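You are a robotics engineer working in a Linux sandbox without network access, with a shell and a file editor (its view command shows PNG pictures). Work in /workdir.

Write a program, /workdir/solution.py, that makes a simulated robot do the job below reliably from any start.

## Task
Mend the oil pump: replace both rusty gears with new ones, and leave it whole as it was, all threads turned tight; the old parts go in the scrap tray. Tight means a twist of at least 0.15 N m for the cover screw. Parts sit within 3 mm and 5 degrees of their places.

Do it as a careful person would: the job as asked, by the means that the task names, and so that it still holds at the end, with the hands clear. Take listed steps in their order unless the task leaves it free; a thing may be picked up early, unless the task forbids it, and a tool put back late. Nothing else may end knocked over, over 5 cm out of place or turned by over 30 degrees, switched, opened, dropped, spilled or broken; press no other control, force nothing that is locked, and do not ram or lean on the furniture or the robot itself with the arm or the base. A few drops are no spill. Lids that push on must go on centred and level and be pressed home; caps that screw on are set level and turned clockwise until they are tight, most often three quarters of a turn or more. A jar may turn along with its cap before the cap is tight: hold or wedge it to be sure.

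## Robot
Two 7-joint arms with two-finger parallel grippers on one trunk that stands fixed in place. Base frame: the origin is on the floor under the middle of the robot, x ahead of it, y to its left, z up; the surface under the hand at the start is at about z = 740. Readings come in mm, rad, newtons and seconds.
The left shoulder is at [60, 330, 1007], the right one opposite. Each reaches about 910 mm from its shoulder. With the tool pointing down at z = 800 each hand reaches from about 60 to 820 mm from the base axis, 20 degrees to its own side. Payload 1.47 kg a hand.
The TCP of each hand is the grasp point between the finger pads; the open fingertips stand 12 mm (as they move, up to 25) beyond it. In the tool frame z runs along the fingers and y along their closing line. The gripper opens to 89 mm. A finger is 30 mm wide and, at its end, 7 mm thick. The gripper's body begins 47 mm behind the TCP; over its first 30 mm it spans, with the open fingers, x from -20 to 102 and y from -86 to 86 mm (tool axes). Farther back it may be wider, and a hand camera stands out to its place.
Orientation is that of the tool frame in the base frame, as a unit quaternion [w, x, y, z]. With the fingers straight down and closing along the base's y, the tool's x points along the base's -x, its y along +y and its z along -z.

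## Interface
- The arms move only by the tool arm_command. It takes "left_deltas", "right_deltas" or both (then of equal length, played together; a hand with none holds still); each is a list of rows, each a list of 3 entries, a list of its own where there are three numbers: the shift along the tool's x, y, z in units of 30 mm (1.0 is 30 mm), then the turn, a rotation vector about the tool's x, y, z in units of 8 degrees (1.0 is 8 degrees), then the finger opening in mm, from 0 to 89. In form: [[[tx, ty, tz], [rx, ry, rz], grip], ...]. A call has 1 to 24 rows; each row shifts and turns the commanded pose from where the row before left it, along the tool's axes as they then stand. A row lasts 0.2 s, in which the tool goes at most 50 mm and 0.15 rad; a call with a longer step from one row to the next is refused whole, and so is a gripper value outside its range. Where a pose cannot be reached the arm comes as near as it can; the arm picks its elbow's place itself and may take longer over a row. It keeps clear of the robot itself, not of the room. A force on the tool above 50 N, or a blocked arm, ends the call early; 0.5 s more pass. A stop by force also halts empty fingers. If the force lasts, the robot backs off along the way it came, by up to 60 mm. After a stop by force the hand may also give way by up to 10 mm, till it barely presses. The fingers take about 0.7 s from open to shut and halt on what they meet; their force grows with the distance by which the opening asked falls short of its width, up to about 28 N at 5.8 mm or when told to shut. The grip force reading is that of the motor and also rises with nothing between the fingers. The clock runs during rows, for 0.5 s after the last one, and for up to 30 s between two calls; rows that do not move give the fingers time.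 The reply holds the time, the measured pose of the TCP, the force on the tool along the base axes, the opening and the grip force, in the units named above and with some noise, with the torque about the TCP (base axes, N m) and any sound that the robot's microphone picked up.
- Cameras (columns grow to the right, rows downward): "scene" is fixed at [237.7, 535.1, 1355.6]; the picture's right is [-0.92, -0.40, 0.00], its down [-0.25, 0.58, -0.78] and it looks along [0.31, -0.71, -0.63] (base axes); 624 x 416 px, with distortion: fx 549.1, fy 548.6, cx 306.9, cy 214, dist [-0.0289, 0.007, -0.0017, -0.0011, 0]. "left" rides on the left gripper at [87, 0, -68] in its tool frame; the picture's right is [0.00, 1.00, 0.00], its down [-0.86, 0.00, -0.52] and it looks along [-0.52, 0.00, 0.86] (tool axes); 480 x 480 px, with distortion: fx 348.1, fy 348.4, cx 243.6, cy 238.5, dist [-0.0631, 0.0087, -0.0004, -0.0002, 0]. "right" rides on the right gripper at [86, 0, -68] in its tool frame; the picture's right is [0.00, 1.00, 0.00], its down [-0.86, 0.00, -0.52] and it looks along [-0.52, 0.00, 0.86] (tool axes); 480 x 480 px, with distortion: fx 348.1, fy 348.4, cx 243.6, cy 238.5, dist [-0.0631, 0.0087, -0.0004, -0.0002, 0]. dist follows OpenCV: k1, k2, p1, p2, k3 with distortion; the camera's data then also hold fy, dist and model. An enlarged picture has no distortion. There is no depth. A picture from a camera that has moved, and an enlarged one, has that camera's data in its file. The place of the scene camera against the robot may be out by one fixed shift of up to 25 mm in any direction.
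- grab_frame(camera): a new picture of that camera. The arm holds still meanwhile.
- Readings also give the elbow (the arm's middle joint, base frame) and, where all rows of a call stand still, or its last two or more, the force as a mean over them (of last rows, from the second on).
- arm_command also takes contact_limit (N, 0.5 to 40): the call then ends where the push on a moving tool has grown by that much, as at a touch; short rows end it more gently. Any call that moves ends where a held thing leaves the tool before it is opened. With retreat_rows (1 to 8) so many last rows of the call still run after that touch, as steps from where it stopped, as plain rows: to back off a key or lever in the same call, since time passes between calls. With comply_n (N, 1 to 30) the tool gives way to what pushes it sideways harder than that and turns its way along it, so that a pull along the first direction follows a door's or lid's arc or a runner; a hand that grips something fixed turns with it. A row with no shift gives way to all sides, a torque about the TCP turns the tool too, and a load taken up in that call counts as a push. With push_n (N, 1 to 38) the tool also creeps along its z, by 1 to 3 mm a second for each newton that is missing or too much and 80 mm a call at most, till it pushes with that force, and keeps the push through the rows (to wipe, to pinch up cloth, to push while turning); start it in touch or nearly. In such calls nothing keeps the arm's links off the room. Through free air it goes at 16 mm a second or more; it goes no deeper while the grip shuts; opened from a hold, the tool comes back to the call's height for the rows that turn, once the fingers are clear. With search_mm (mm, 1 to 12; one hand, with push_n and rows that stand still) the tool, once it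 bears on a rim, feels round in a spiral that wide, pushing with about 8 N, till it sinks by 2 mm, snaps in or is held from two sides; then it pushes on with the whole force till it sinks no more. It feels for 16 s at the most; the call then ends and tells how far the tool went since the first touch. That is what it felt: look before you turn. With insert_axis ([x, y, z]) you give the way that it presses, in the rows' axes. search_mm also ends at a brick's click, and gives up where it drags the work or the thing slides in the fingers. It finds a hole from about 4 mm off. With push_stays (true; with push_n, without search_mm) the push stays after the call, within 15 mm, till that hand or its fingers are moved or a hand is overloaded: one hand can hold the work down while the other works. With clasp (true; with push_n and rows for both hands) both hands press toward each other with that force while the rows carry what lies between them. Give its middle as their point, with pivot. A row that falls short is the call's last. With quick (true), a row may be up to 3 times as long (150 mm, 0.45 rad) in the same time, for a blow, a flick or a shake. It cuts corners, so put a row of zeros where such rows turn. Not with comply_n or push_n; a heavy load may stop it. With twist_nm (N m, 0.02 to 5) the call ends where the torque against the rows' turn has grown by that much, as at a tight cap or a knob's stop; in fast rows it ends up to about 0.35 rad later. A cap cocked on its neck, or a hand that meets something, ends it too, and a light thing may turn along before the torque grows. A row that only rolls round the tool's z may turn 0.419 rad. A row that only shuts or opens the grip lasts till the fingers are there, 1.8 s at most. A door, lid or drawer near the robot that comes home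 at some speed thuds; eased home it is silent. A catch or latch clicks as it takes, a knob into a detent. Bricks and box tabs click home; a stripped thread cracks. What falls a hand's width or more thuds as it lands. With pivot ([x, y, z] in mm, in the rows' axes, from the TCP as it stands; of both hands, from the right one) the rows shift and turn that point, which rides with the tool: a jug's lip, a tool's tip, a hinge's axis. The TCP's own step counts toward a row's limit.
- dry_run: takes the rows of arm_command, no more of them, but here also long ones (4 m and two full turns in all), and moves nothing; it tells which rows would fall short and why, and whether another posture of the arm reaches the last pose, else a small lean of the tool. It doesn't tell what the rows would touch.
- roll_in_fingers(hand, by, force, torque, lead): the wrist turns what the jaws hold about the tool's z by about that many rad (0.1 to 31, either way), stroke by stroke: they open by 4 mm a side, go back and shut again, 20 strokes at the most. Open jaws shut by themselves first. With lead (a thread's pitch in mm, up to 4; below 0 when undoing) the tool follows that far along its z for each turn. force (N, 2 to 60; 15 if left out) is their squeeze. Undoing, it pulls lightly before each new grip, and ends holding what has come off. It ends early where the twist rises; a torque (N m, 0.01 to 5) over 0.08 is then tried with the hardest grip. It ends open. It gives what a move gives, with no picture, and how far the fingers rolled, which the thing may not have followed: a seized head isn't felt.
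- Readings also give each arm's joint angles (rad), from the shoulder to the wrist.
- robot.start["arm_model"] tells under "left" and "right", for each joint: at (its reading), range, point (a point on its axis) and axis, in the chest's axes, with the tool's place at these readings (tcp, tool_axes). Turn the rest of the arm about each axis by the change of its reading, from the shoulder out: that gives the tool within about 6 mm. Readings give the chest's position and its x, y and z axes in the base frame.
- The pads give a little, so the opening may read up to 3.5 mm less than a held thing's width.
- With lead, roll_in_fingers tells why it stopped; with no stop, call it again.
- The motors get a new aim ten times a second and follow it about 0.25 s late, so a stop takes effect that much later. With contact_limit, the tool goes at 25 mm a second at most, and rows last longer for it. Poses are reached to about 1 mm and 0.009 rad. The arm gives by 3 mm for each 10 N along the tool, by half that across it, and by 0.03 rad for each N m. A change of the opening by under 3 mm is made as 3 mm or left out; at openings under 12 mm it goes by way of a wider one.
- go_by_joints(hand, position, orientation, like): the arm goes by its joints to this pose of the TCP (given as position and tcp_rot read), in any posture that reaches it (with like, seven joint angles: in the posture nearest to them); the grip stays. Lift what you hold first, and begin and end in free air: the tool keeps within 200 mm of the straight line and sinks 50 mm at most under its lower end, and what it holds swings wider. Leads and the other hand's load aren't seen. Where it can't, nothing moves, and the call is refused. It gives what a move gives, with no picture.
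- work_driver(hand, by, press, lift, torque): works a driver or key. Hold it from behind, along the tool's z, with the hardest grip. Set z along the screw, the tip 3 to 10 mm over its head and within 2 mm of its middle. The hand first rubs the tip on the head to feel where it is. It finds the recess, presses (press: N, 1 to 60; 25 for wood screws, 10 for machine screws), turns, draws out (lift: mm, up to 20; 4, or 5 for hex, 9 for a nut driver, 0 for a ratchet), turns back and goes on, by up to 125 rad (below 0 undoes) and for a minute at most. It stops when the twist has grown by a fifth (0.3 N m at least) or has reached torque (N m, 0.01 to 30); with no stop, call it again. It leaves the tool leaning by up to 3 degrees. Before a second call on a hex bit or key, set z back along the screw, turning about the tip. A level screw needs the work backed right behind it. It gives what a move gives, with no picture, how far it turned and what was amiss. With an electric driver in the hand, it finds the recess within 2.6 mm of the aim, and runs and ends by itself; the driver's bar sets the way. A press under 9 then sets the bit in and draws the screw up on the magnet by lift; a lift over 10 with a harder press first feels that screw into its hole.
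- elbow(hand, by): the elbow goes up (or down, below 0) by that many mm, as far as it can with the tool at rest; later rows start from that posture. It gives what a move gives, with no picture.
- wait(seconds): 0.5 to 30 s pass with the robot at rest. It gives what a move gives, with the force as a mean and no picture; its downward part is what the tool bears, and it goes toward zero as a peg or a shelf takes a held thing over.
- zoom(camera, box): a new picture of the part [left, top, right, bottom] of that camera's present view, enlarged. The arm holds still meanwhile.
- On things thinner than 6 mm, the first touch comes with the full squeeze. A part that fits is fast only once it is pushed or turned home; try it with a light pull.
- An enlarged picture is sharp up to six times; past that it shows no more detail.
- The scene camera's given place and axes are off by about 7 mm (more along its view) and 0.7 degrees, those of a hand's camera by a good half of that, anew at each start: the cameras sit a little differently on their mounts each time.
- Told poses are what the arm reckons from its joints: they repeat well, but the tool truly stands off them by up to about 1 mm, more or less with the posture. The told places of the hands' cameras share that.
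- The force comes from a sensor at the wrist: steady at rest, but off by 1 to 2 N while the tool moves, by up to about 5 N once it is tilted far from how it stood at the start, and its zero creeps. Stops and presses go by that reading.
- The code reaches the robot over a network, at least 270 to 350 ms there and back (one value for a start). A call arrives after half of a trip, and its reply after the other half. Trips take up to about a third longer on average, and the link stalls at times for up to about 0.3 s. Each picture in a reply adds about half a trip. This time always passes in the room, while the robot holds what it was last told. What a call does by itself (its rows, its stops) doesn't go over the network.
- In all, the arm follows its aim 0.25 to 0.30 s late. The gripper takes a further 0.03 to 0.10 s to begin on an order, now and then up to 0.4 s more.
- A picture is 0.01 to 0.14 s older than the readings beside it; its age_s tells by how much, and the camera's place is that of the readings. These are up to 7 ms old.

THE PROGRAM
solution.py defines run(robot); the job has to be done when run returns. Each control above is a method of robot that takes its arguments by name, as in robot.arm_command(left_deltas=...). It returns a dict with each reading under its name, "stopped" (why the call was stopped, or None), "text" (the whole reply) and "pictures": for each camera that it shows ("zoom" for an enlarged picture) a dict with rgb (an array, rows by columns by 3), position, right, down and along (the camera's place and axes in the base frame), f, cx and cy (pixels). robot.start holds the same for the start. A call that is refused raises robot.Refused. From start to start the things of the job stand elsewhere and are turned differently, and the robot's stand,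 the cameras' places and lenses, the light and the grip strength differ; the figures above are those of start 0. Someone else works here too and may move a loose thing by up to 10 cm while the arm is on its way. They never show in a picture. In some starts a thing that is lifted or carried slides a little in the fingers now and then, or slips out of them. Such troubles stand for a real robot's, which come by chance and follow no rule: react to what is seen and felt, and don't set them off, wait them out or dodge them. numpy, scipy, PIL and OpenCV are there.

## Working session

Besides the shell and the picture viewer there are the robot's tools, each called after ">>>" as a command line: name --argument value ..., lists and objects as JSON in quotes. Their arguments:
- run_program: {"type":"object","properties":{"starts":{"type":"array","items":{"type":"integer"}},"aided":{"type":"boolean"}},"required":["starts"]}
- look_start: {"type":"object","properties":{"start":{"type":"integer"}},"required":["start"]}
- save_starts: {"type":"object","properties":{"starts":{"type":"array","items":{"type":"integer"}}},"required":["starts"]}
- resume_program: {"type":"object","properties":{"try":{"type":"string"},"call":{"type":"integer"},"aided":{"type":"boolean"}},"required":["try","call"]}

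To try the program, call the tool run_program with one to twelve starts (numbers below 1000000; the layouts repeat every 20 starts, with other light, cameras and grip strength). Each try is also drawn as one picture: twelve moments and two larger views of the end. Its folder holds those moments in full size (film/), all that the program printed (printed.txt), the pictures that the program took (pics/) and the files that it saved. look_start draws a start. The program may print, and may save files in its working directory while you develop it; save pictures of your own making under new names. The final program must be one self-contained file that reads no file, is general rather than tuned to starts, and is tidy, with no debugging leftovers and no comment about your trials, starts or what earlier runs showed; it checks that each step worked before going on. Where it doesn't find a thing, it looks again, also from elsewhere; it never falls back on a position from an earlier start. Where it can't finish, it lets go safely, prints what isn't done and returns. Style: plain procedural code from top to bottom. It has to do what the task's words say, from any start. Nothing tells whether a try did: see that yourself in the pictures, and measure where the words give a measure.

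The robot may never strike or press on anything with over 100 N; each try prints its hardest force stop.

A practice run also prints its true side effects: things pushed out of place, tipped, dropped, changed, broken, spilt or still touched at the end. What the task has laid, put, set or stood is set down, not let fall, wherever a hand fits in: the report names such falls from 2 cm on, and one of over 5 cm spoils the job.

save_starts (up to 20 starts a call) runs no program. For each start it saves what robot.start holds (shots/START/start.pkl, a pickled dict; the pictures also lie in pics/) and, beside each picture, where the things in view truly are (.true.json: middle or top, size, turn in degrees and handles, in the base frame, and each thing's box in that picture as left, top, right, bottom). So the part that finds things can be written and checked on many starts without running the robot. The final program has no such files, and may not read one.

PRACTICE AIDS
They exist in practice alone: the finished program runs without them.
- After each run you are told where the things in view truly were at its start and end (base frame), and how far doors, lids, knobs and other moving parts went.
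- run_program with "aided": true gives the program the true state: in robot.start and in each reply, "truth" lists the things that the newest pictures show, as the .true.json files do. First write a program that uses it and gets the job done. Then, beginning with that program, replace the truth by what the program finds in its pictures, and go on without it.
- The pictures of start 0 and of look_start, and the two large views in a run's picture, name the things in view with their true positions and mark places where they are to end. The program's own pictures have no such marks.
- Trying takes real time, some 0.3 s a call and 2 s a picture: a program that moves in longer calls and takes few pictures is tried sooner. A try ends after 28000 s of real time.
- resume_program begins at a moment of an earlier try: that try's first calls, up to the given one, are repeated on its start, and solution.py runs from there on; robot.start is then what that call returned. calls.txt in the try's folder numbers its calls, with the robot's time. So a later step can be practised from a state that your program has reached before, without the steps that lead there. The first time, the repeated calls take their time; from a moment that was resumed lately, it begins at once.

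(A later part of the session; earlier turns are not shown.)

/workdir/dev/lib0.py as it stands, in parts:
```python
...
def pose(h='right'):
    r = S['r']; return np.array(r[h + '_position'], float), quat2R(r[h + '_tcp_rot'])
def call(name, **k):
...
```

View /workdir/v/a.png

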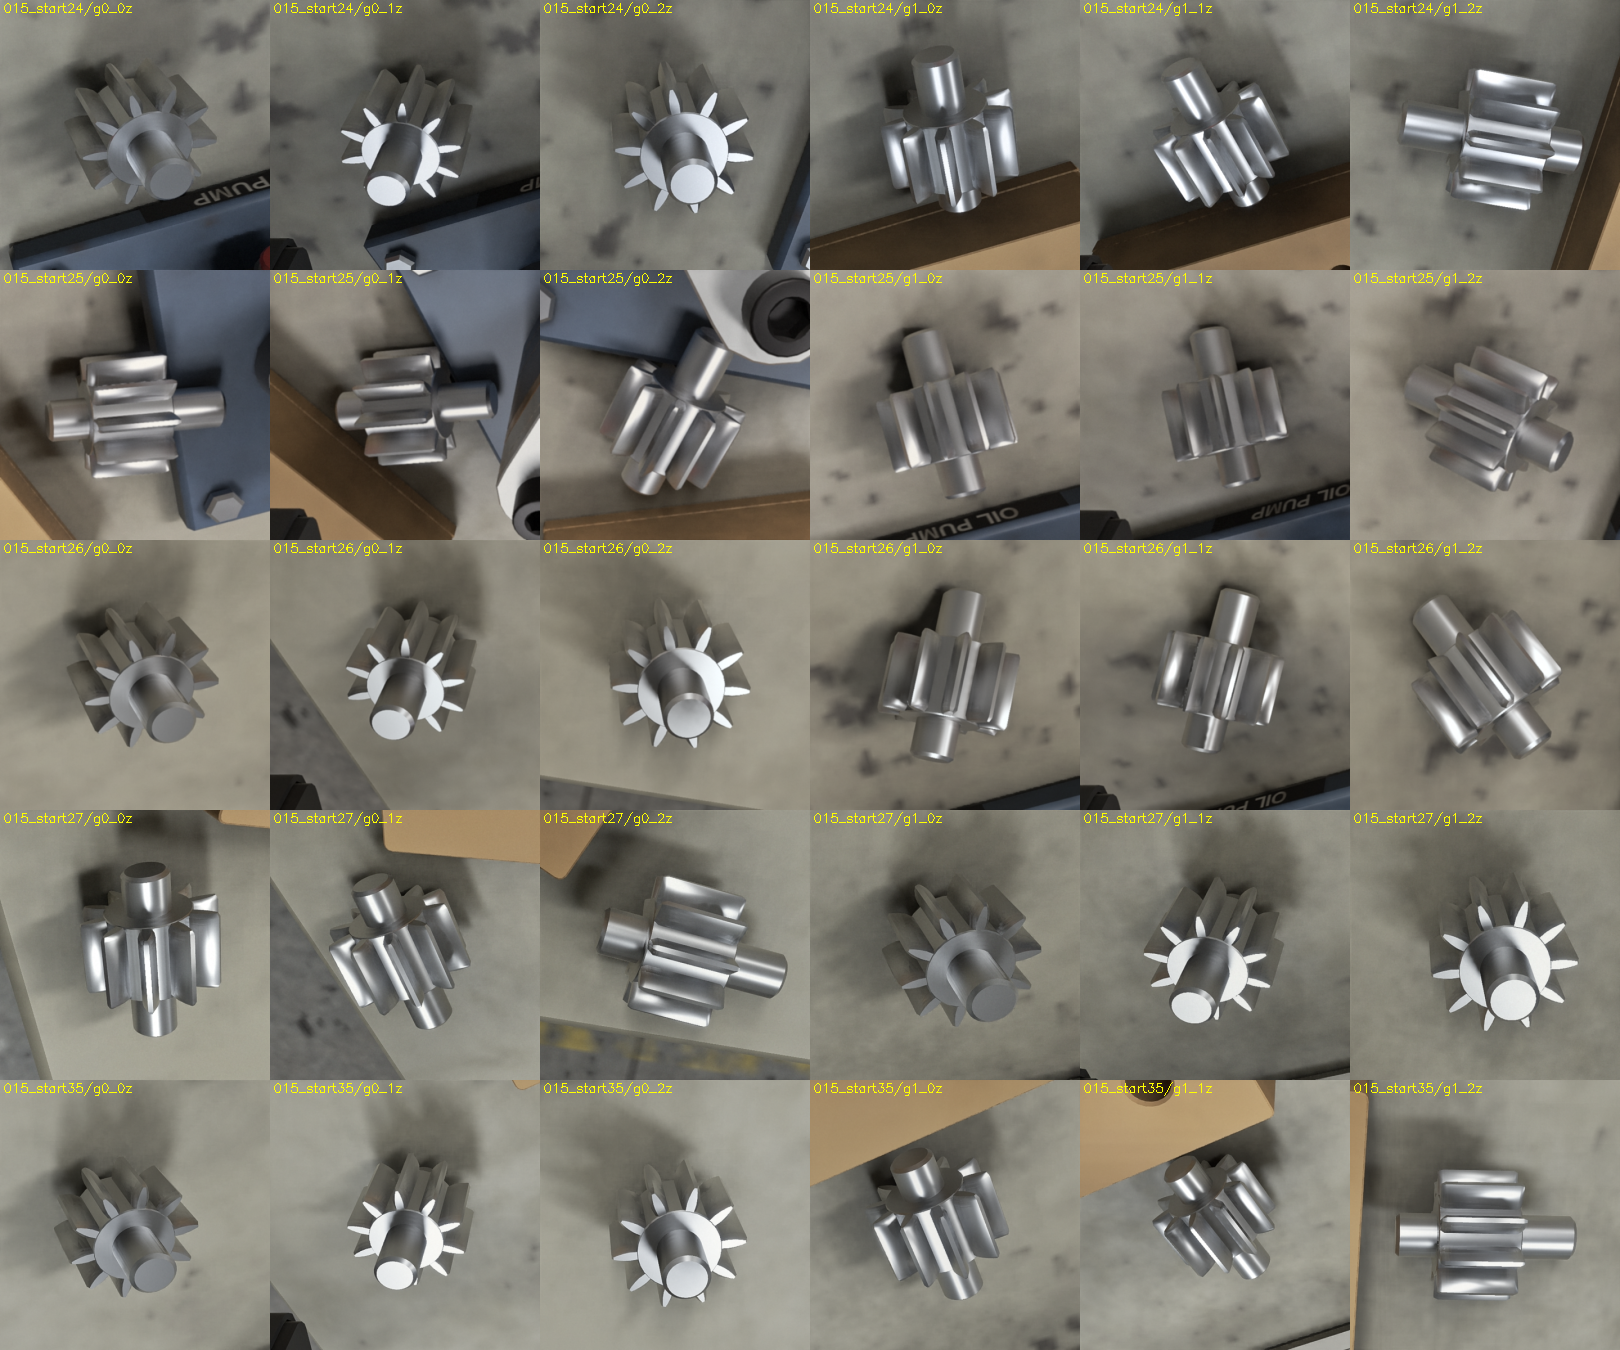

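```bash
mkdir -p /workdir/src && cd /workdir && cat > src/a_geometry.py <<'E'
import cv2
import numpy as np
from scipy import ndimage
from scipy.optimize import least_squares
from scipy.spatial import ConvexHull
from scipy.spatial.transform import Rotation

TABLE = 740.0
UP = np.array([0.0, 0.0, 1.0])


# ---------------------------------------------------------------- geometry

def turn(axis, degrees):
    """Rotation matrix about 'x', 'y' or 'z'."""
    return Rotation.from_euler(axis, degrees, degrees=True).as_matrix()


def spin(vector):
    """Rotation matrix of a rotation vector in degrees."""
    return Rotation.from_rotvec(vector, degrees=True).as_matrix()


def spin_of(matrix):
    return Rotation.from_matrix(matrix).as_rotvec(degrees=True)


def wrap(angle, period=360.0):
    return (angle + period / 2) % period - period / 2


def heading(vector):
    return np.degrees(np.arctan2(vector[1], vector[0]))


def length(vector):
    return float(np.linalg.norm(vector))


def at_height(point, z):
    return np.array([point[0], point[1], z], float)


def flat_pose(x, y, z, yaw):
    """A pose is a pair of position and rotation matrix."""
    return np.array([x, y, z], float), turn('z', yaw)


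def placed(pose, points):
    return np.asarray(points, float) @ pose[1].T + pose[0]


def local(pose, points):
    return (np.asarray(points, float) - pose[0]) @ pose[1]


def compose(a, b):
    return placed(a, b[0]), a[1] @ b[1]


def relative(a, b):
    return local(a, b[0]), a[1].T @ b[1]


def yaw_of(pose):
    return heading(pose[1][:, 0])


# ---------------------------------------------------------------- shapes

def circle(radius, x=0.0, y=0.0, corners=24):
    angles = np.arange(corners) * 2 * np.pi / corners
    return np.c_[x + radius * np.cos(angles), y + radius * np.sin(angles)]


def mirrored(*quarter):
    return np.array([(x * i, y * j) for x, y in quarter for i in (1, -1) for j in (1, -1)], float)


def prism(outline, low, high):
    return np.vstack([np.c_[outline, np.full(len(outline), z)] for z in (low, high)])


def shape(solids, spacing):
    """Convex solids, with their face planes and with sample points along all their edges."""
    planes, samples = [], []
    for corners in solids:
        hull = ConvexHull(corners)
        planes.append(np.unique(hull.equations.round(5), axis=0))
        for face, others in enumerate(hull.neighbors):
            for k, other in enumerate(others):
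                first, second = hull.equations[face, :3], hull.equations[other, :3]
                if other < face or first @ second > 0.9999:
                    continue
                a, b = corners[np.delete(hull.simplices[face], k)]
                count = int(np.ceil(length(b - a) / spacing))
                for i in range(count):
                    samples.append([a + (b - a) * (i + 0.5) / count, (b - a) / count, first, second])
    points, steps, first, second = np.array(samples).transpose(1, 0, 2)
    return dict(solids=solids, planes=planes, points=points, steps=steps, first=first, second=second)


def seen_edges(body, pose, eye):
    """Indices of the edge samples that show from the eye, as outline or as a sharp crease."""
    eye = local(pose, eye)
    rays = eye - body['points']
    first, second = (body['first'] * rays).sum(1) > 0, (body['second'] * rays).sum(1) > 0
    sharp = (body['first'] * body['second']).sum(1) < 0.75
    index = np.flatnonzero((first != second) | (first & second & sharp))
    starts = body['points'][index] + 0.15 * (body['first'][index] + body['second'][index])
    clear = np.ones(len(index), bool)
    for planes in body['planes']:
        near, far = starts @ planes[:, :3].T + planes[:, 3], planes[:, :3] @ eye + planes[:, 3]
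        crossing = near / np.where(near == far, 1e-9, near - far)
        enters = np.where(far < near, crossing, 0).max(1).clip(0)
        leaves = np.where(far >= near, crossing, 1).min(1)
        clear &= enters >= leaves
    return index[clear]
E
cat > src/b_seeing.py <<'E'


# ---------------------------------------------------------------- pictures and edge fitting

def corrected(picture, correction):
    """The picture with its camera shifted (mm) and turned (degrees) in the camera's own axes."""
    return dict(picture, camera=compose(picture['camera'], (correction[:3], spin(correction[3:]))))


def to_pixels(picture, points):
    inside = local(picture['camera'], points)
    x, y = np.moveaxis(inside[..., :2] / np.maximum(inside[..., 2:], 1), -1, 0).clip(-1.5, 1.5)
    k1, k2, p1, p2 = picture['dist'][:4]
    square = x * x + y * y
    radial = 1 + k1 * square + k2 * square ** 2
    return np.stack([x * radial + 2 * p1 * x * y + p2 * (square + 2 * x * x),
                     y * radial + 2 * p2 * x * y + p1 * (square + 2 * y * y)], -1) * picture['focal'] + picture['centre']


def sample(image, pixels, border=cv2.BORDER_CONSTANT):
    return cv2.remap(image, pixels.astype(np.float32), None, cv2.INTER_LINEAR, borderMode=border)


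def ground(centre, half, step):
    """A level square of points about the centre, indexed by x and y."""
    offsets = np.arange(-round(half / step), round(half / step) + 1) * step
    return np.stack(np.meshgrid(offsets, offsets, [0.0], indexing='ij'), -1)[:, :, 0] + centre


def edge_field(picture, grid, step):
    """Edge directions of the picture laid on a level grid, as doubled angles of length 0 to 1."""
    pixels = to_pixels(picture, grid)
    coarseness = length(pixels[len(grid) // 2 + 1, len(grid) // 2] - pixels[len(grid) // 2, len(grid) // 2])
    image = sample(cv2.GaussianBlur(picture['image'], (0, 0), max(0.5, 0.45 * coarseness)), pixels, cv2.BORDER_REPLICATE)
    along, across = np.gradient(image, axis=(0, 1))
    field = np.dstack([(along ** 2 - across ** 2).sum(2), (2 * along * across).sum(2)]) / 3
    field /= np.linalg.norm(field, axis=2, keepdims=True) + EDGE_CONTRAST ** 2
    field *= sample(picture['open'], pixels)[..., None]
    return cv2.GaussianBlur(field.astype(np.float32), (0, 0), 0.7)


def search(body, poses, pictures, reach, step):
    """Slides each pose level by up to reach; gives (match, pose) at the best place of each, best first."""
    middle = placed(poses[0], (body['points'].max(0) + body['points'].min(0)) / 2)
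    size = int(0.62 * length(np.ptp(body['points'], axis=0)) / step) + 2
    span = int(reach / step)
    grid = ground(middle, (size + span) * step, step)
    fields = [edge_field(picture, grid, step) for picture in pictures]
    results = []
    for pose in poses:
        total, weight = 0, 0
        for picture, field in zip(pictures, fields):
            eye = picture['camera'][0]
            index = seen_edges(body, pose, eye)
            ends = [placed(pose, body['points'][index] + side * body['steps'][index]) - eye for side in (-0.5, 0.5)]
            a, b = [(eye + end * (middle[2] - eye[2]) / end[:, 2:] - middle)[:, :2] / step for end in ends]
            dx, dy = (b - a).T
            sizes = np.hypot(dx, dy) + 1e-6
            cells = np.round((a + b) / 2).astype(int).clip(-size, size) + size
            pattern = np.zeros((2 * size + 1, 2 * size + 1, 2), np.float32)
            np.add.at(pattern, tuple(cells.T), np.c_[dy * dy - dx * dx, -2 * dx * dy] / sizes[:, None])
            total = total + cv2.matchTemplate(field, pattern, cv2.TM_CCORR)
            weight += sizes.sum()
        best = np.array(np.unravel_index(total.argmax(), total.shape))
        results.append((total.max() / weight, (pose[0] + np.r_[(best - span) * step, 0], pose[1])))
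    return sorted(results, key=lambda result: -result[0])


def trace_edges(body, pose, picture, reach):
    """Looks across each visible edge, up to reach mm to both sides, for its place in the picture."""
    index = seen_edges(body, pose, picture['camera'][0])
    points = body['points'][index]
    pixels = to_pixels(picture, placed(pose, points))
    along = to_pixels(picture, placed(pose, points + body['steps'][index])) - pixels
    sizes = np.linalg.norm(along, axis=1) + 1e-6
    normals = along[:, ::-1] * [1, -1] / sizes[:, None]
    scale = picture['focal'][0] / length(placed(pose, points.mean(0)) - picture['camera'][0])
    width = max(reach * scale, 1.5)
    offsets = np.arange(-np.ceil(width) - 2, np.ceil(width) + 2.1, 0.5)
    lines = pixels[:, None] + offsets[:, None] * normals[:, None]
    colours = sum(sample(picture['image'], lines + side * along[:, None], cv2.BORDER_REPLICATE) for side in (-0.33, 0, 0.33)) / 3
    contrast = np.sqrt((ndimage.gaussian_filter1d(colours, 1.6, axis=1, order=1, mode='nearest') ** 2).mean(2)) * 4
    peaks = contrast[:, 1:-1] * (contrast[:, 1:-1] >= contrast[:, :-2]) * (contrast[:, 1:-1] > contrast[:, 2:])
    best = (np.sqrt(peaks) * np.exp(-(offsets[1:-1] / width) ** 2)).argmax(1) + 1
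    before, top, after = (contrast[np.arange(len(best)), best + i] for i in (-1, 0, 1))
    shifts = offsets[best] + 0.5 * ((after - before) / (2 * (2 * top - before - after) + 1e-9)).clip(-0.5, 0.5)
    shown = sample(picture['open'], pixels[:, None])[:, 0] * sizes / scale
    strength = top ** 2 / (top ** 2 + EDGE_CONTRAST ** 2) * (abs(shifts) < width)
    return dict(points=points, pixels=pixels + shifts[:, None] * normals, normals=normals / scale,
                weights=shown * strength, shown=shown, misses=shifts / scale, grain=max(0.25, 0.6 / scale))


def fit(body, arrange, spreads, reaches):
    """Finds the numbers for which arrange(numbers), a pose and its pictures, puts the body's edges on those seen.

    Gives the numbers and the share of the edges that were met."""
    spreads = np.array(spreads, float)
    numbers = np.zeros(len(spreads))
    for reach in reaches:
        pose, pictures = arrange(numbers)
        traces = [trace_edges(body, pose, picture, reach) for picture in pictures]

        def misses(trial):
            pose, pictures = arrange(trial)
            parts = [0.5 * trial / spreads]
            for picture, trace in zip(pictures, traces):
                miss = ((to_pixels(picture, placed(pose, trace['points'])) - trace['pixels']) * trace['normals']).sum(1)
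                soft = max(trace['grain'], 0.35 * reach)
                parts.append(np.sign(miss) * soft * np.sqrt(trace['weights'] * np.log1p((miss / soft) ** 2)))
            return np.concatenate(parts)

        numbers = least_squares(misses, numbers, x_scale=spreads, max_nfev=6).x
    pose, pictures = arrange(numbers)
    traces = [trace_edges(body, pose, picture, reaches[-1]) for picture in pictures]
    met = sum(trace['weights'] @ np.exp(-0.5 * (trace['misses'] / trace['grain'] / 1.5) ** 2) for trace in traces)
    return numbers, met / (sum(trace['shown'].sum() for trace in traces) + 1)


def nudged(pose, numbers):
    """The pose shifted by x, y and turned about z, and with six numbers also raised and leaned."""
    x, y, yaw, z, lean_x, lean_y = np.r_[numbers, 0, 0, 0][:6]
    return pose[0] + [x, y, z], spin([lean_x, lean_y, yaw]) @ pose[1]


def settle(body, pose, pictures, reaches, spreads=(5, 5, 8)):
    numbers, share = fit(body, lambda numbers: (nudged(pose, numbers), pictures), spreads, reaches)
    return share, nudged(pose, numbers)


EDGE_CONTRAST = 0.035
E
cat > dev/vz.py <<'E'
import pickle, sys, glob, json, time
for f in sorted(glob.glob('/workdir/src/[a-c]_*.py')): exec(open(f).read())
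def load(path, corr=None):
    d = pickle.load(open(path if path.endswith('.pkl') else path + '.pkl', 'rb'))
    if 'image' in d: return d
    rgb = d['rgb']; im = rgb.astype(np.float32)
    A = np.array([d['right'], d['down'], d['along']], float).T; u, _, vt = np.linalg.svd(A)
    op = np.ones(rgb.shape[:2], np.float32); op[:2] = op[-2:] = 0; op[:, :2] = op[:, -2:] = 0
    p = dict(rgb=rgb, image=im / 160, camera=(np.array(d['position'], float), u @ vt), focal=np.array([d['f'], d.get('fy', d['f'])]), centre=np.array([d['cx'], d['cy']]), dist=d.get('dist', [0] * 5), open=op, truth=d.get('truth'), tcp=d.get('tcp'))
    return p if corr is None else corrected(p, corr)
def tru(p, name): return [t for t in p['truth'] if t['name'] == name and 'centre' in t]
def ortho(p, centre, half, step):
    return sample(p['rgb'], to_pixels(p, ground(np.array(centre, float), half, step)))
def overlay(p, items, k=2, col=(0, 255, 0)):
    im = cv2.resize(p['rgb'], None, fx=k, fy=k, interpolation=cv2.INTER_CUBIC)
    for body, pose in items:
        i = seen_edges(body, pose, p['camera'][0])
        a, b = [(to_pixels(p, placed(pose, body['points'][i] + s * body['steps'][i])) + 0.5) * k - 0.5 for s in (-0.25, 0.25)]
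        for q, r in zip(a, b): cv2.line(im, tuple(int(x) for x in q * 16), tuple(int(x) for x in r * 16), col, 1, cv2.LINE_AA, 4)
    return im
def sheet(path, ims, cols, size=None, labels=None):
    size = size or ims[0].shape[1]
    h = int(size * ims[0].shape[0] / ims[0].shape[1])
    out = np.zeros((h * ((len(ims) - 1) // cols + 1), size * cols, 3), np.uint8)
    for i, im in enumerate(ims):
        if im.dtype != np.uint8: im = (np.clip(im, 0, 1) * 255).astype(np.uint8)
        if im.ndim == 2: im = np.dstack([im] * 3)
        t = cv2.resize(im, (size, h), interpolation=cv2.INTER_AREA if im.shape[1] > size else cv2.INTER_CUBIC).copy()
        if labels: cv2.putText(t, str(labels[i]), (3, 14), 0, 0.45, (255, 255, 0), 1)
        out[i // cols * h:(i // cols + 1) * h, i % cols * size:(i % cols + 1) * size] = t
    cv2.imwrite(path, out[..., ::-1])
def gridded(p, centre, half, step, every=5):
    im = ortho(p, centre, half, step).copy(); n = im.shape[0]; c = n // 2
    for k in range(-int(half // every), int(half // every) + 1):
        x = int(round(c + k * every / step))
        if 0 <= x < n:
            col = (255, 0, 0) if k == 0 else (0, 255, 255) if k % 2 == 0 else (0, 120, 120)
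            im[x, ::4] = col; im[::4, x] = col
    return im
E
cat > /tmp/t1.py <<'E'
exec(open('/workdir/dev/vz.py').read())
d='/workdir/runs/012_start0/'
ims=[gridded(load(d+'w0z'),[500,-70,802],75,0.2),gridded(load(d+'p0z'),[500,-70,818],75,0.2),gridded(load(d+'p0z'),[500,-70,748],75*1.0,0.2),gridded(load(d+'h0z'),[500,-70,796],37.5,0.1)]
sheet('/workdir/v/a.png',ims,2)
E
python /tmp/t1.py
```

```text
(no output)
```

View /workdir/v/a.png

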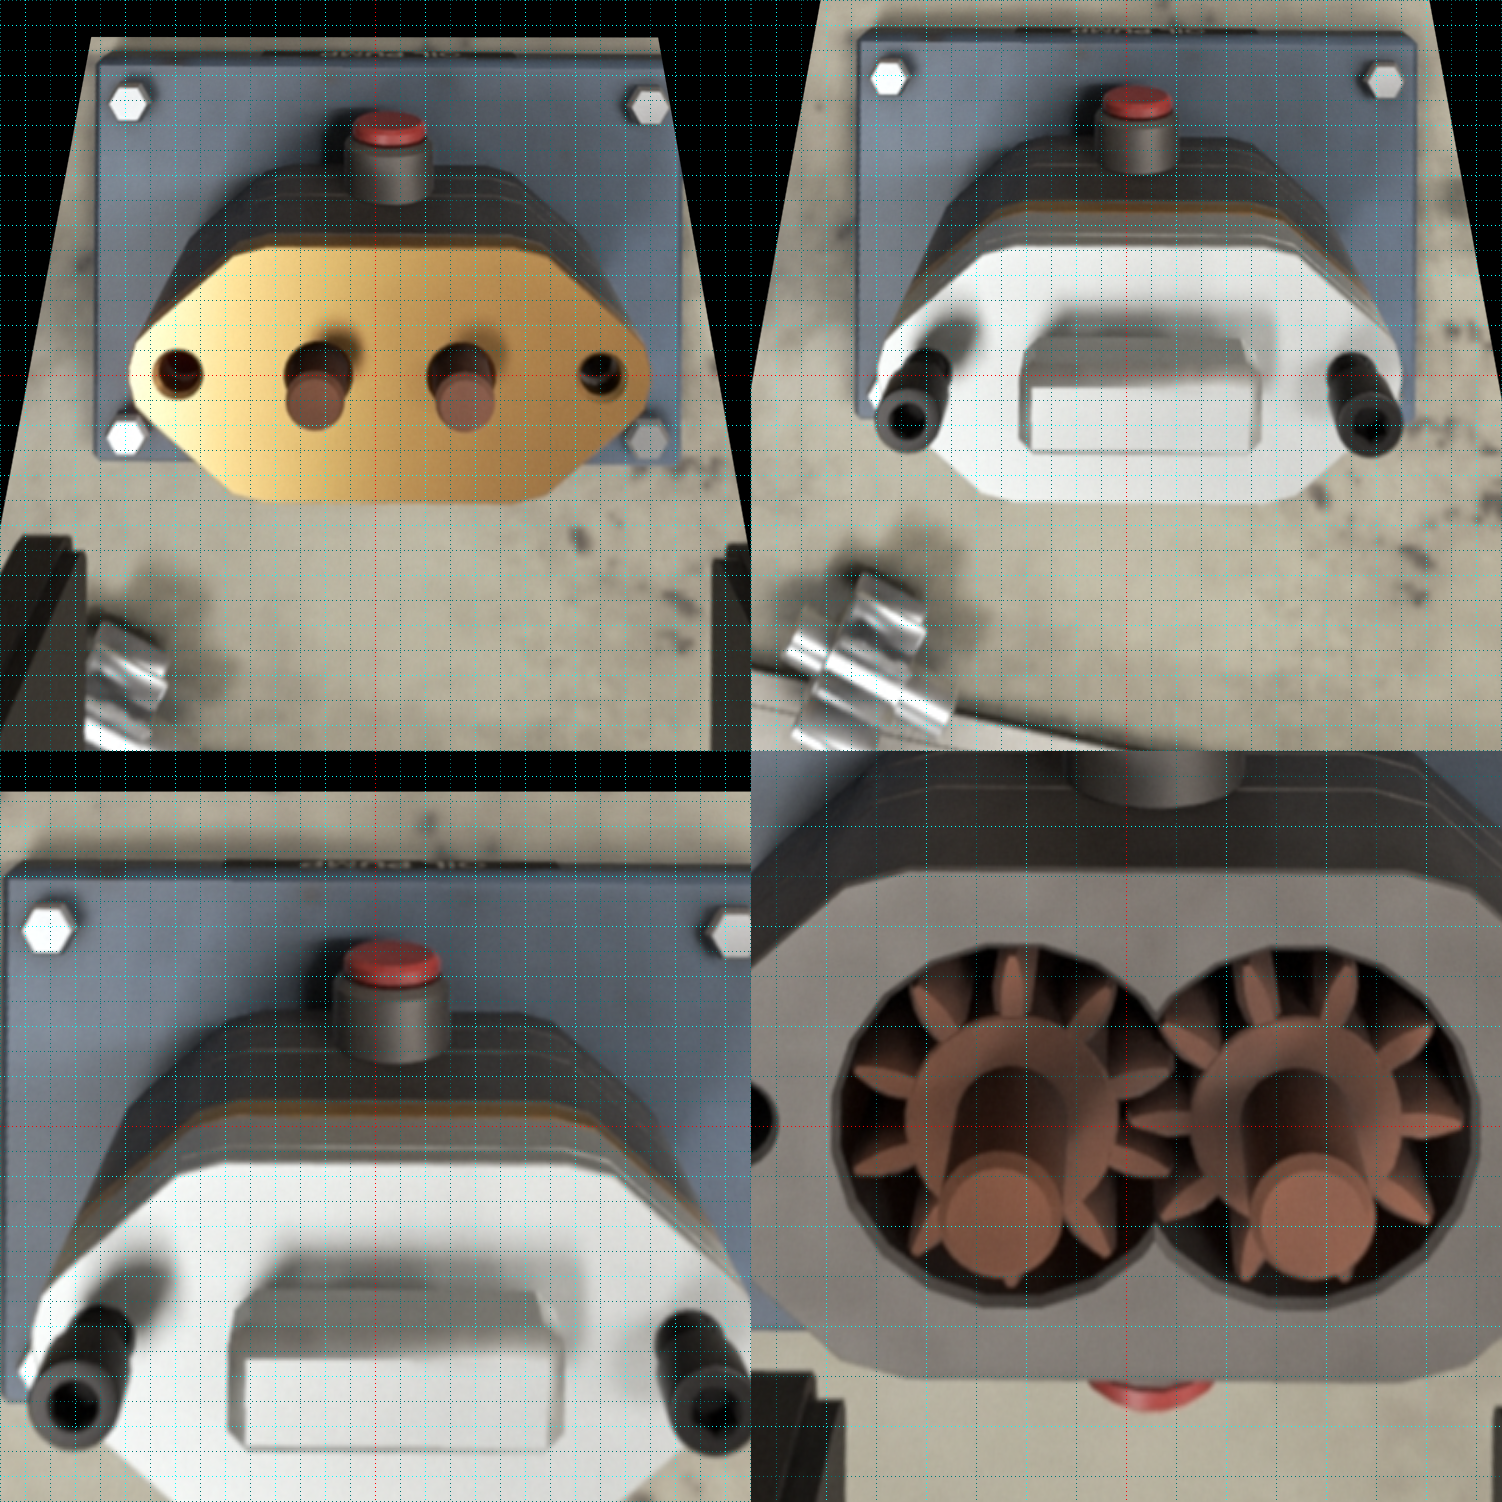

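```bash
cd /workdir && cat > /tmp/t2.py <<'E'
exec(open('/workdir/dev/vz.py').read())
def build(q):
    out=mirrored((q['a1'],q['w']),(q['a2'],q['b2']),(q['a3'],q['b3']),(q['l'],0))
    s=[prism(mirrored((q['bl'],q['bw'])),0,q['bh']),prism(out,q['bh'],78)]
    s+=[prism(circle(q['hr'],i*q['sx']),78,q['hz']) for i in (1,-1)]
    s+=[prism(circle(q['br'],i*q['bx'],j*q['by'],6)[:,::-1][:,::-1],q['bh'],q['bz']) for i in (1,-1) for j in (1,-1)]
    s+=[prism(mirrored((q['ol'],q['ow'])),78,92)]
    s+=[prism(circle(10,0,q['pz']),-q['pl'],q['pl'])[:,[0,2,1]]]
    return s
q=dict(a1=26.7,w=27,a2=33.4,b2=24.9,a3=53.6,b3=6.5,l=55,bl=80,bw=55,bh=8,hr=6.5,sx=44.3,hz=86,br=5.8,bx=70,by=45,bz=12,ol=24,ow=10,pz=35,pl=40)
B=shape(build(q),3)
print(len(B['points']))
ims=[]
for s in (25,27):
  for h in ('right',):
    d=f'/workdir/runs/015_start{s}/'
    P=[load(d+f'cal{h}_{k}z') for k in ('hi',0,1,2)]
    c=tru(P[0],'pump cover')[0]['centre']; pose=flat_pose(c[0],c[1],740,-90)
    t=time.time()
    n,sh=fit(B,lambda n:(nudged(pose,n[:3]),[corrected(p,n[3:]) for p in P]),[5,5,3,5,5,8,.5,.5,.5],[6,4,2.5,1.5,1,.7])
    print(s,h,n.round(2),sh,time.time()-t)
    ims+=[overlay(corrected(p,n[3:]),[(B,nudged(pose,n[:3]))]) for p in P[1:3]]
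sheet('/workdir/v/a.png',ims,2,800)
E
python /tmp/t2.py
```

```text
2104
25 right [-0.76  0.34 -0.23 -0.18 -1.06 -5.94  0.16 -0.23 -0.46] 0.5348432882000054 0.281217098236084
27 right [ 1.05 -1.78  0.1  -1.5  -0.47  9.24  0.1  -0.27 -0.47] 0.5885099199424957 0.2616457939147949
```

View /workdir/v/a.png

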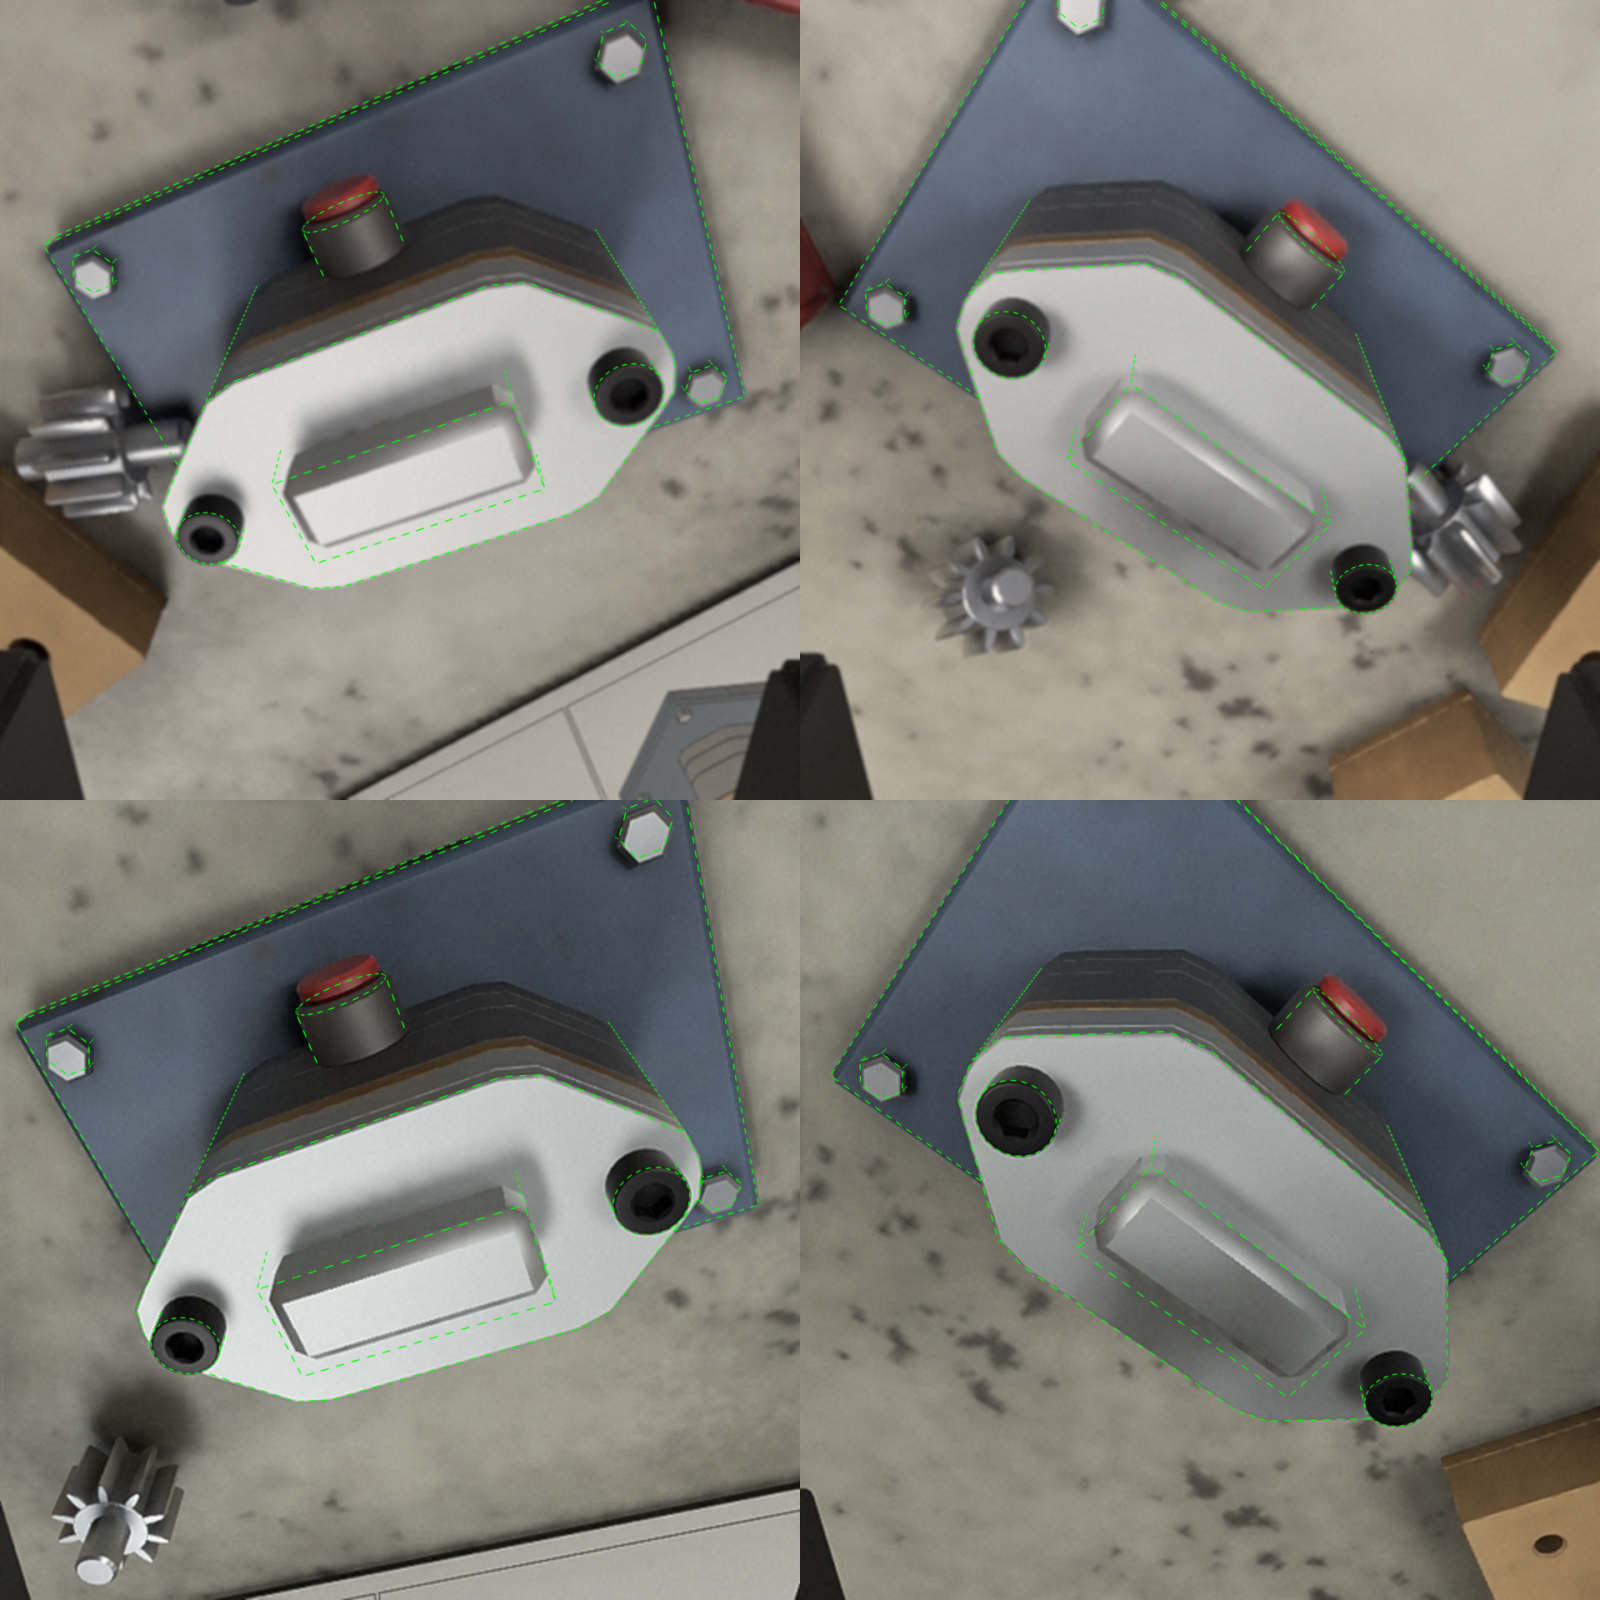

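```bash
cd /workdir && python - <<'E'
s=open('src/a_geometry.py').read()
s=s.replace("""    starts = body['points'][index] + 0.15 * (body['first'][index] + body['second'][index])
""","""    starts = body['points'][index]
""").replace("near, far = starts @ planes[:, :3].T + planes[:, 3], planes[:, :3] @ eye + planes[:, 3]","near, far = starts @ planes[:, :3].T + planes[:, 3] + 0.02, planes[:, :3] @ eye + planes[:, 3]")
s=s.replace("""def shape(solids""","""def lathe(*rings, x=0.0, y=0.0):
    \"\"\"A round solid from its (radius, height) rings.\"\"\"
    return np.vstack([np.c_[circle(radius, x, y), np.full(24, z)] for radius, z in rings])


def shape(solids""")
open('src/a_geometry.py','w').write(s)
E
cat >> dev/vz.py <<'E'
def dimfit(build, q, free, sets, spacing, reaches, verbose=True):
    """sets: list of dict(arrange, spreads, n). joint fit of dims"""
    for reach in reaches:
        sol = build(q); B = shape(sol, spacing)
        # sample -> vertex weights
        V = np.vstack(sol); W = []; base = 0
        for corners in sol:
            hull = ConvexHull(corners)
            for face, others in enumerate(hull.neighbors):
                for k, other in enumerate(others):
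                    if other < face or hull.equations[face, :3] @ hull.equations[other, :3] > 0.9999: continue
                    ia, ib = np.delete(hull.simplices[face], k); c = int(np.ceil(length(corners[ib] - corners[ia]) / spacing))
                    W += [(base + ia, base + ib, (i + .5) / c) for i in range(c)]
            base += len(corners)
        W = np.array(W); ia, ib, fr = W[:, 0].astype(int), W[:, 1].astype(int), W[:, 2:]
        D = []
        for k in free:
            dV = (np.vstack(build(dict(q, **{k: q[k] + 0.01}))) - V) / 0.01; D.append(dV[ia] * (1 - fr) + dV[ib] * fr)
        H = np.eye(len(free)) * 2.0; g = np.zeros(len(free)); shares = []
        for S in sets:
            n0 = S['n']; ar = S['arrange']
            n, sh = fit(B, lambda n: ar(n + n0), S['spreads'], [reach] * 2); S['n'] = n = n + n0; shares.append(sh)
            pose, pics = ar(n); Jl, Jd, r = [], [], []
            alt = [ar(n + 0.01 * e) for e in np.eye(len(n))]
            for j, p in enumerate(pics):
                t = trace_edges(B, pose, p, reach); idx = seen_edges(B, pose, p['camera'][0])
                f = lambda p, pose, pts: ((to_pixels(p, placed(pose, pts)) - t['pixels']) * t['normals']).sum(1)
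                m = f(p, pose, t['points']); w = np.sqrt(t['weights'] / (1 + (m / max(t['grain'], .35 * reach)) ** 2))
                Jl.append(np.array([(f(a[1][j], a[0], t['points']) - m) / 0.01 * w for a in alt]).T)
                Jd.append(np.array([(f(p, pose, t['points'] + 0.01 * d[idx]) - m) / 0.01 * w for d in D]).T); r.append(m * w)
            Jl, Jd, r = np.vstack(Jl), np.vstack(Jd), np.concatenate(r)
            A = np.linalg.inv(Jl.T @ Jl + np.diag(0.25 / np.array(S['spreads']) ** 2))
            H += Jd.T @ Jd - Jd.T @ Jl @ A @ Jl.T @ Jd; g += Jd.T @ r - Jd.T @ Jl @ A @ Jl.T @ r
        st = -np.linalg.solve(H, g)
        for k, d in zip(free, st): q[k] += d
        if verbose: print(reach, 'share %.3f' % np.mean(shares), {k: round(float(q[k]), 2) for k in free})
    return q
E
cat > /tmp/t2.py <<'E'
exec(open('/workdir/dev/vz.py').read())
def build(q):
    out=mirrored((q['a1'],q['w']),(q['a2'],q['b2']),(q['a3'],q['b3']),(q['l'],0))
    s=[prism(mirrored((q['bl'],q['bw'])),0,q['bh']),prism(out,q['bh'],q['ch'])]
    s+=[prism(circle(q['hr'],i*q['sx']),q['ch'],q['hz']) for i in (1,-1)]
    s+=[prism(circle(q['br'],i*q['bx'],j*q['by'],6),q['bh'],q['bz']) for i in (1,-1) for j in (1,-1)]
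    s+=[prism(mirrored((q['ol'],q['ow'])),q['ch'],q['oz'])]
    s+=[prism(circle(q['pr'],0,q['pz']),-q['pl'],q['pl'])[:,[0,2,1]]]
    s+=[prism(circle(q['cr'],0,q['pz']),-q['cl'],q['cl'])[:,[0,2,1]]]
    return s
q=dict(a1=26.7,w=27,a2=33.4,b2=24.9,a3=53.6,b3=6.5,l=55,bl=80,bw=55,bh=8,hr=6.5,sx=44.3,hz=86,br=5.8,bx=70,by=45,bz=12,ol=21,ow=7,pz=35,pl=39,ch=78,oz=92,pr=10,cr=8.5,cl=43)
sets=[]
for s in range(24,34):
  for h in ('right','left'):
    d=f'/workdir/runs/015_start{s}/'
    P=[load(d+f'cal{h}_{k}z') for k in ('hi',0,1,2)]
    c=tru(P[0],'pump cover')[0]['centre']; pose=flat_pose(c[0],c[1],740,-90)
    ar=lambda n,pose=pose,P=P:(nudged(pose,n[:3]),[corrected(p,n[3:]) for p in P])
    sp=[5,5,3,5,5,8,.5,.5,.5]
    n,sh=fit(shape(build(q),3) if not sets else B0,ar,sp,[6,4,2.5,1.5]); B0=shape(build(q),3) if not sets else B0
    sets.append(dict(arrange=ar,spreads=sp,n=n,tag=(s,h)))
dimfit(build,q,[k for k in q if k not in ('ch',)],sets,3,[2,2,1.5,1.5,1,1,1,.7,.7])
for S in sets: print(S['tag'],S['n'].round(2))
B=shape(build(q),3); ims=[]
for S in sets[2:4]:
    pose,P=S['arrange'](S['n']); ims+=[overlay(p,[(B,pose)]) for p in P[1:3]]
sheet('/workdir/v/a.png',ims,2,800)
E
time python /tmp/t2.py
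```

```text
2 share 0.523 {'a1': 26.35, 'w': 26.77, 'a2': 33.09, 'b2': 24.9, 'a3': 53.53, 'b3': 6.77, 'l': 54.99, 'bl': 80.04, 'bw': 55.13, 'bh': 8.82, 'hr': 6.42, 'sx': 44.45, 'hz': 86.04, 'br': 5.6, 'bx': 69.65, 'by': 44.76, 'bz': 13.7, 'ol': 21.01, 'ow': 6.85, 'pz': 34.9, 'pl': 39.26, 'oz': 92.57, 'pr': 9.95, 'cr': 8.67, 'cl': 42.78}
2 share 0.604 {'a1': 26.12, 'w': 26.76, 'a2': 33.01, 'b2': 24.94, 'a3': 53.53, 'b3': 6.86, 'l': 55.03, 'bl': 80.14, 'bw': 55.18, 'bh': 9.22, 'hr': 6.41, 'sx': 44.5, 'hz': 86.06, 'br': 5.36, 'bx': 69.45, 'by': 44.55, 'bz': 14.7, 'ol': 21.02, 'ow': 6.7, 'pz': 34.68, 'pl': 39.44, 'oz': 92.85, 'pr': 9.97, 'cr': 8.86, 'cl': 42.6}
1.5 share 0.646 {'a1': 26.02, 'w': 26.75, 'a2': 32.96, 'b2': 24.96, 'a3': 53.51, 'b3': 6.91, 'l': 55.04, 'bl': 80.1, 'bw': 55.12, 'bh': 9.55, 'hr': 6.41, 'sx': 44.51, 'hz': 86.03, 'br': 5.19, 'bx': 69.3, 'by': 44.36, 'bz': 15.48, 'ol': 21.02, 'ow': 6.58, 'pz': 34.67, 'pl': 39.48, 'oz': 92.94, 'pr': 9.97, 'cr': 8.97, 'cl': 42.48}
1.5 share 0.660 {'a1': 25.99, 'w': 26.75, 'a2': 32.95, 'b2': 24.97, 'a3': 53.5, 'b3': 6.92, 'l': 55.05, 'bl': 80.07, 'bw': 55.08, 'bh': 9.69, 'hr': 6.41, 'sx': 44.51, 'hz': 86.01, 'br': 5.02, 'bx': 69.18, 'by': 44.2, 'bz': 16.09, 'ol': 21.01, 'ow': 6.5, 'pz': 34.6, 'pl': 39.52, 'oz': 92.95, 'pr': 9.99, 'cr': 9.08, 'cl': 42.4}
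1 share 0.683 {'a1': 25.99, 'w': 26.76, 'a2': 32.96, 'b2': 24.98, 'a3': 53.51, 'b3': 6.94, 'l': 55.08, 'bl': 80.06, 'bw': 55.06, 'bh': 9.81, 'hr': 6.41, 'sx': 44.53, 'hz': 86.0, 'br': 4.94, 'bx': 69.12, 'by': 44.12, 'bz': 16.38, 'ol': 21.01, 'ow': 6.47, 'pz': 34.59, 'pl': 39.52, 'oz': 92.98, 'pr': 10.01, 'cr': 9.14, 'cl': 42.38}
1 share 0.686 {'a1': 25.99, 'w': 26.77, 'a2': 32.95, 'b2': 24.99, 'a3': 53.52, 'b3': 6.95, 'l': 55.09, 'bl': 80.05, 'bw': 55.05, 'bh': 9.87, 'hr': 6.41, 'sx': 44.54, 'hz': 86.0, 'br': 4.91, 'bx': 69.09, 'by': 44.09, 'bz': 16.48, 'ol': 21.01, 'ow': 6.44, 'pz': 34.57, 'pl': 39.52, 'oz': 92.98, 'pr': 10.03, 'cr': 9.21, 'cl': 42.37}
1 share 0.687 {'a1': 25.99, 'w': 26.77, 'a2': 32.95, 'b2': 24.99, 'a3': 53.52, 'b3': 6.96, 'l': 55.1, 'bl': 80.05, 'bw': 55.04, 'bh': 9.89, 'hr': 6.41, 'sx': 44.54, 'hz': 85.99, 'br': 4.9, 'bx': 69.08, 'by': 44.08, 'bz': 16.51, 'ol': 21.01, 'ow': 6.43, 'pz': 34.5, 'pl': 39.53, 'oz': 92.97, 'pr': 10.05, 'cr': 9.28, 'cl': 42.36}
0.7 share 0.687 {'a1': 25.99, 'w': 26.77, 'a2': 32.94, 'b2': 24.99, 'a3': 53.51, 'b3': 6.97, 'l': 55.11, 'bl': 80.04, 'bw': 55.03, 'bh': 9.92, 'hr': 6.41, 'sx': 44.54, 'hz': 86.0, 'br': 4.9, 'bx': 69.07, 'by': 44.07, 'bz': 16.54, 'ol': 21.02, 'ow': 6.43, 'pz': 34.46, 'pl': 39.51, 'oz': 92.98, 'pr': 10.07, 'cr': 9.35, 'cl': 42.37}
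0.7 share 0.687 {'a1': 25.99, 'w': 26.77, 'a2': 32.94, 'b2': 24.99, 'a3': 53.51, 'b3': 6.97, 'l': 55.11, 'bl': 80.03, 'bw': 55.03, 'bh': 9.94, 'hr': 6.4, 'sx': 44.54, 'hz': 86.0, 'br': 4.9, 'bx': 69.06, 'by': 44.06, 'bz': 16.56, 'ol': 21.02, 'ow': 6.43, 'pz': 34.41, 'pl': 39.51, 'oz': 92.98, 'pr': 10.09, 'cr': 9.42, 'cl': 42.37}
(24, 'right') [-0.33 -1.48 -0.26 -1.27 -0.79  1.88 -0.31 -0.19  0.43]
(24, 'left') [ 0.6   0.06  0.02 -3.31  2.38 -0.03 -0.32  0.12  0.06]
(25, 'right') [-0.85  0.23  0.21 -0.77 -1.34 -6.07  0.11 -0.06 -0.76]
(25, 'left') [ 0.03 -0.33 -0.06  2.12 -3.51 -4.65 -0.09  0.46  0.14]
(26, 'right') [-1.22  2.54 -0.39 -0.29 -1.59 -0.95 -0.18 -0.04  0.14]
(26, 'left') [-0.35 -1.66 -0.42  2.73 -0.35 -5.77  0.43 -0.02  0.4 ]
(27, 'right') [ 1.15 -1.91  0.09 -1.87 -0.66  9.02  0.03 -0.18 -0.37]
(27, 'left') [ 1.14  1.29 -0.46  0.52 -0.14 -4.72  0.73 -0.2   0.31]
(28, 'right') [ 0.45  1.56 -0.23  0.34 -0.64 -2.79  0.39  0.02  0.33]
(28, 'left') [ 0.13  0.74 -0.37 -2.99 -0.62 -0.44  0.18 -0.09  0.09]
(29, 'right') [ 0.92 -1.67 -0.12  1.36  0.78 -3.14  0.04  0.    0.43]
(29, 'left') [-0.27 -1.25 -0.01  1.1  -1.12  1.41  0.24  0.05 -0.34]
(30, 'right') [ 0.76 -0.74 -0.18 -1.56  3.82 -5.63  0.23 -0.36  0.22]
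(30, 'left') [-0.39  0.4  -0.47  1.45 -1.08  8.28  0.04  0.12  0.81]
(31, 'right') [ 0.82  0.38 -0.59  1.69  5.23  1.78  0.08 -0.49  0.89]
(31, 'left') [-1.44 -1.02 -0.3  -0.88  3.55  2.98 -0.32  0.06 -0.  ]
(32, 'right') [-0.61  0.94  0.13  4.3  -1.43 -0.62 -0.18 -0.21 -0.67]
(32, 'left') [-1.87  0.11 -0.47 -0.25 -1.88 -9.75 -0.03  0.27  0.66]
(33, 'right') [ 0.34  1.31 -0.44  2.03  0.22  0.53  0.14 -0.06  0.45]
(33, 'left') [ 0.85 -0.29  0.1  -4.6  -3.09  6.67 -0.35  0.16  0.37]
real	0m40.435s
user	1m19.504s
sys	0m0.407s
```

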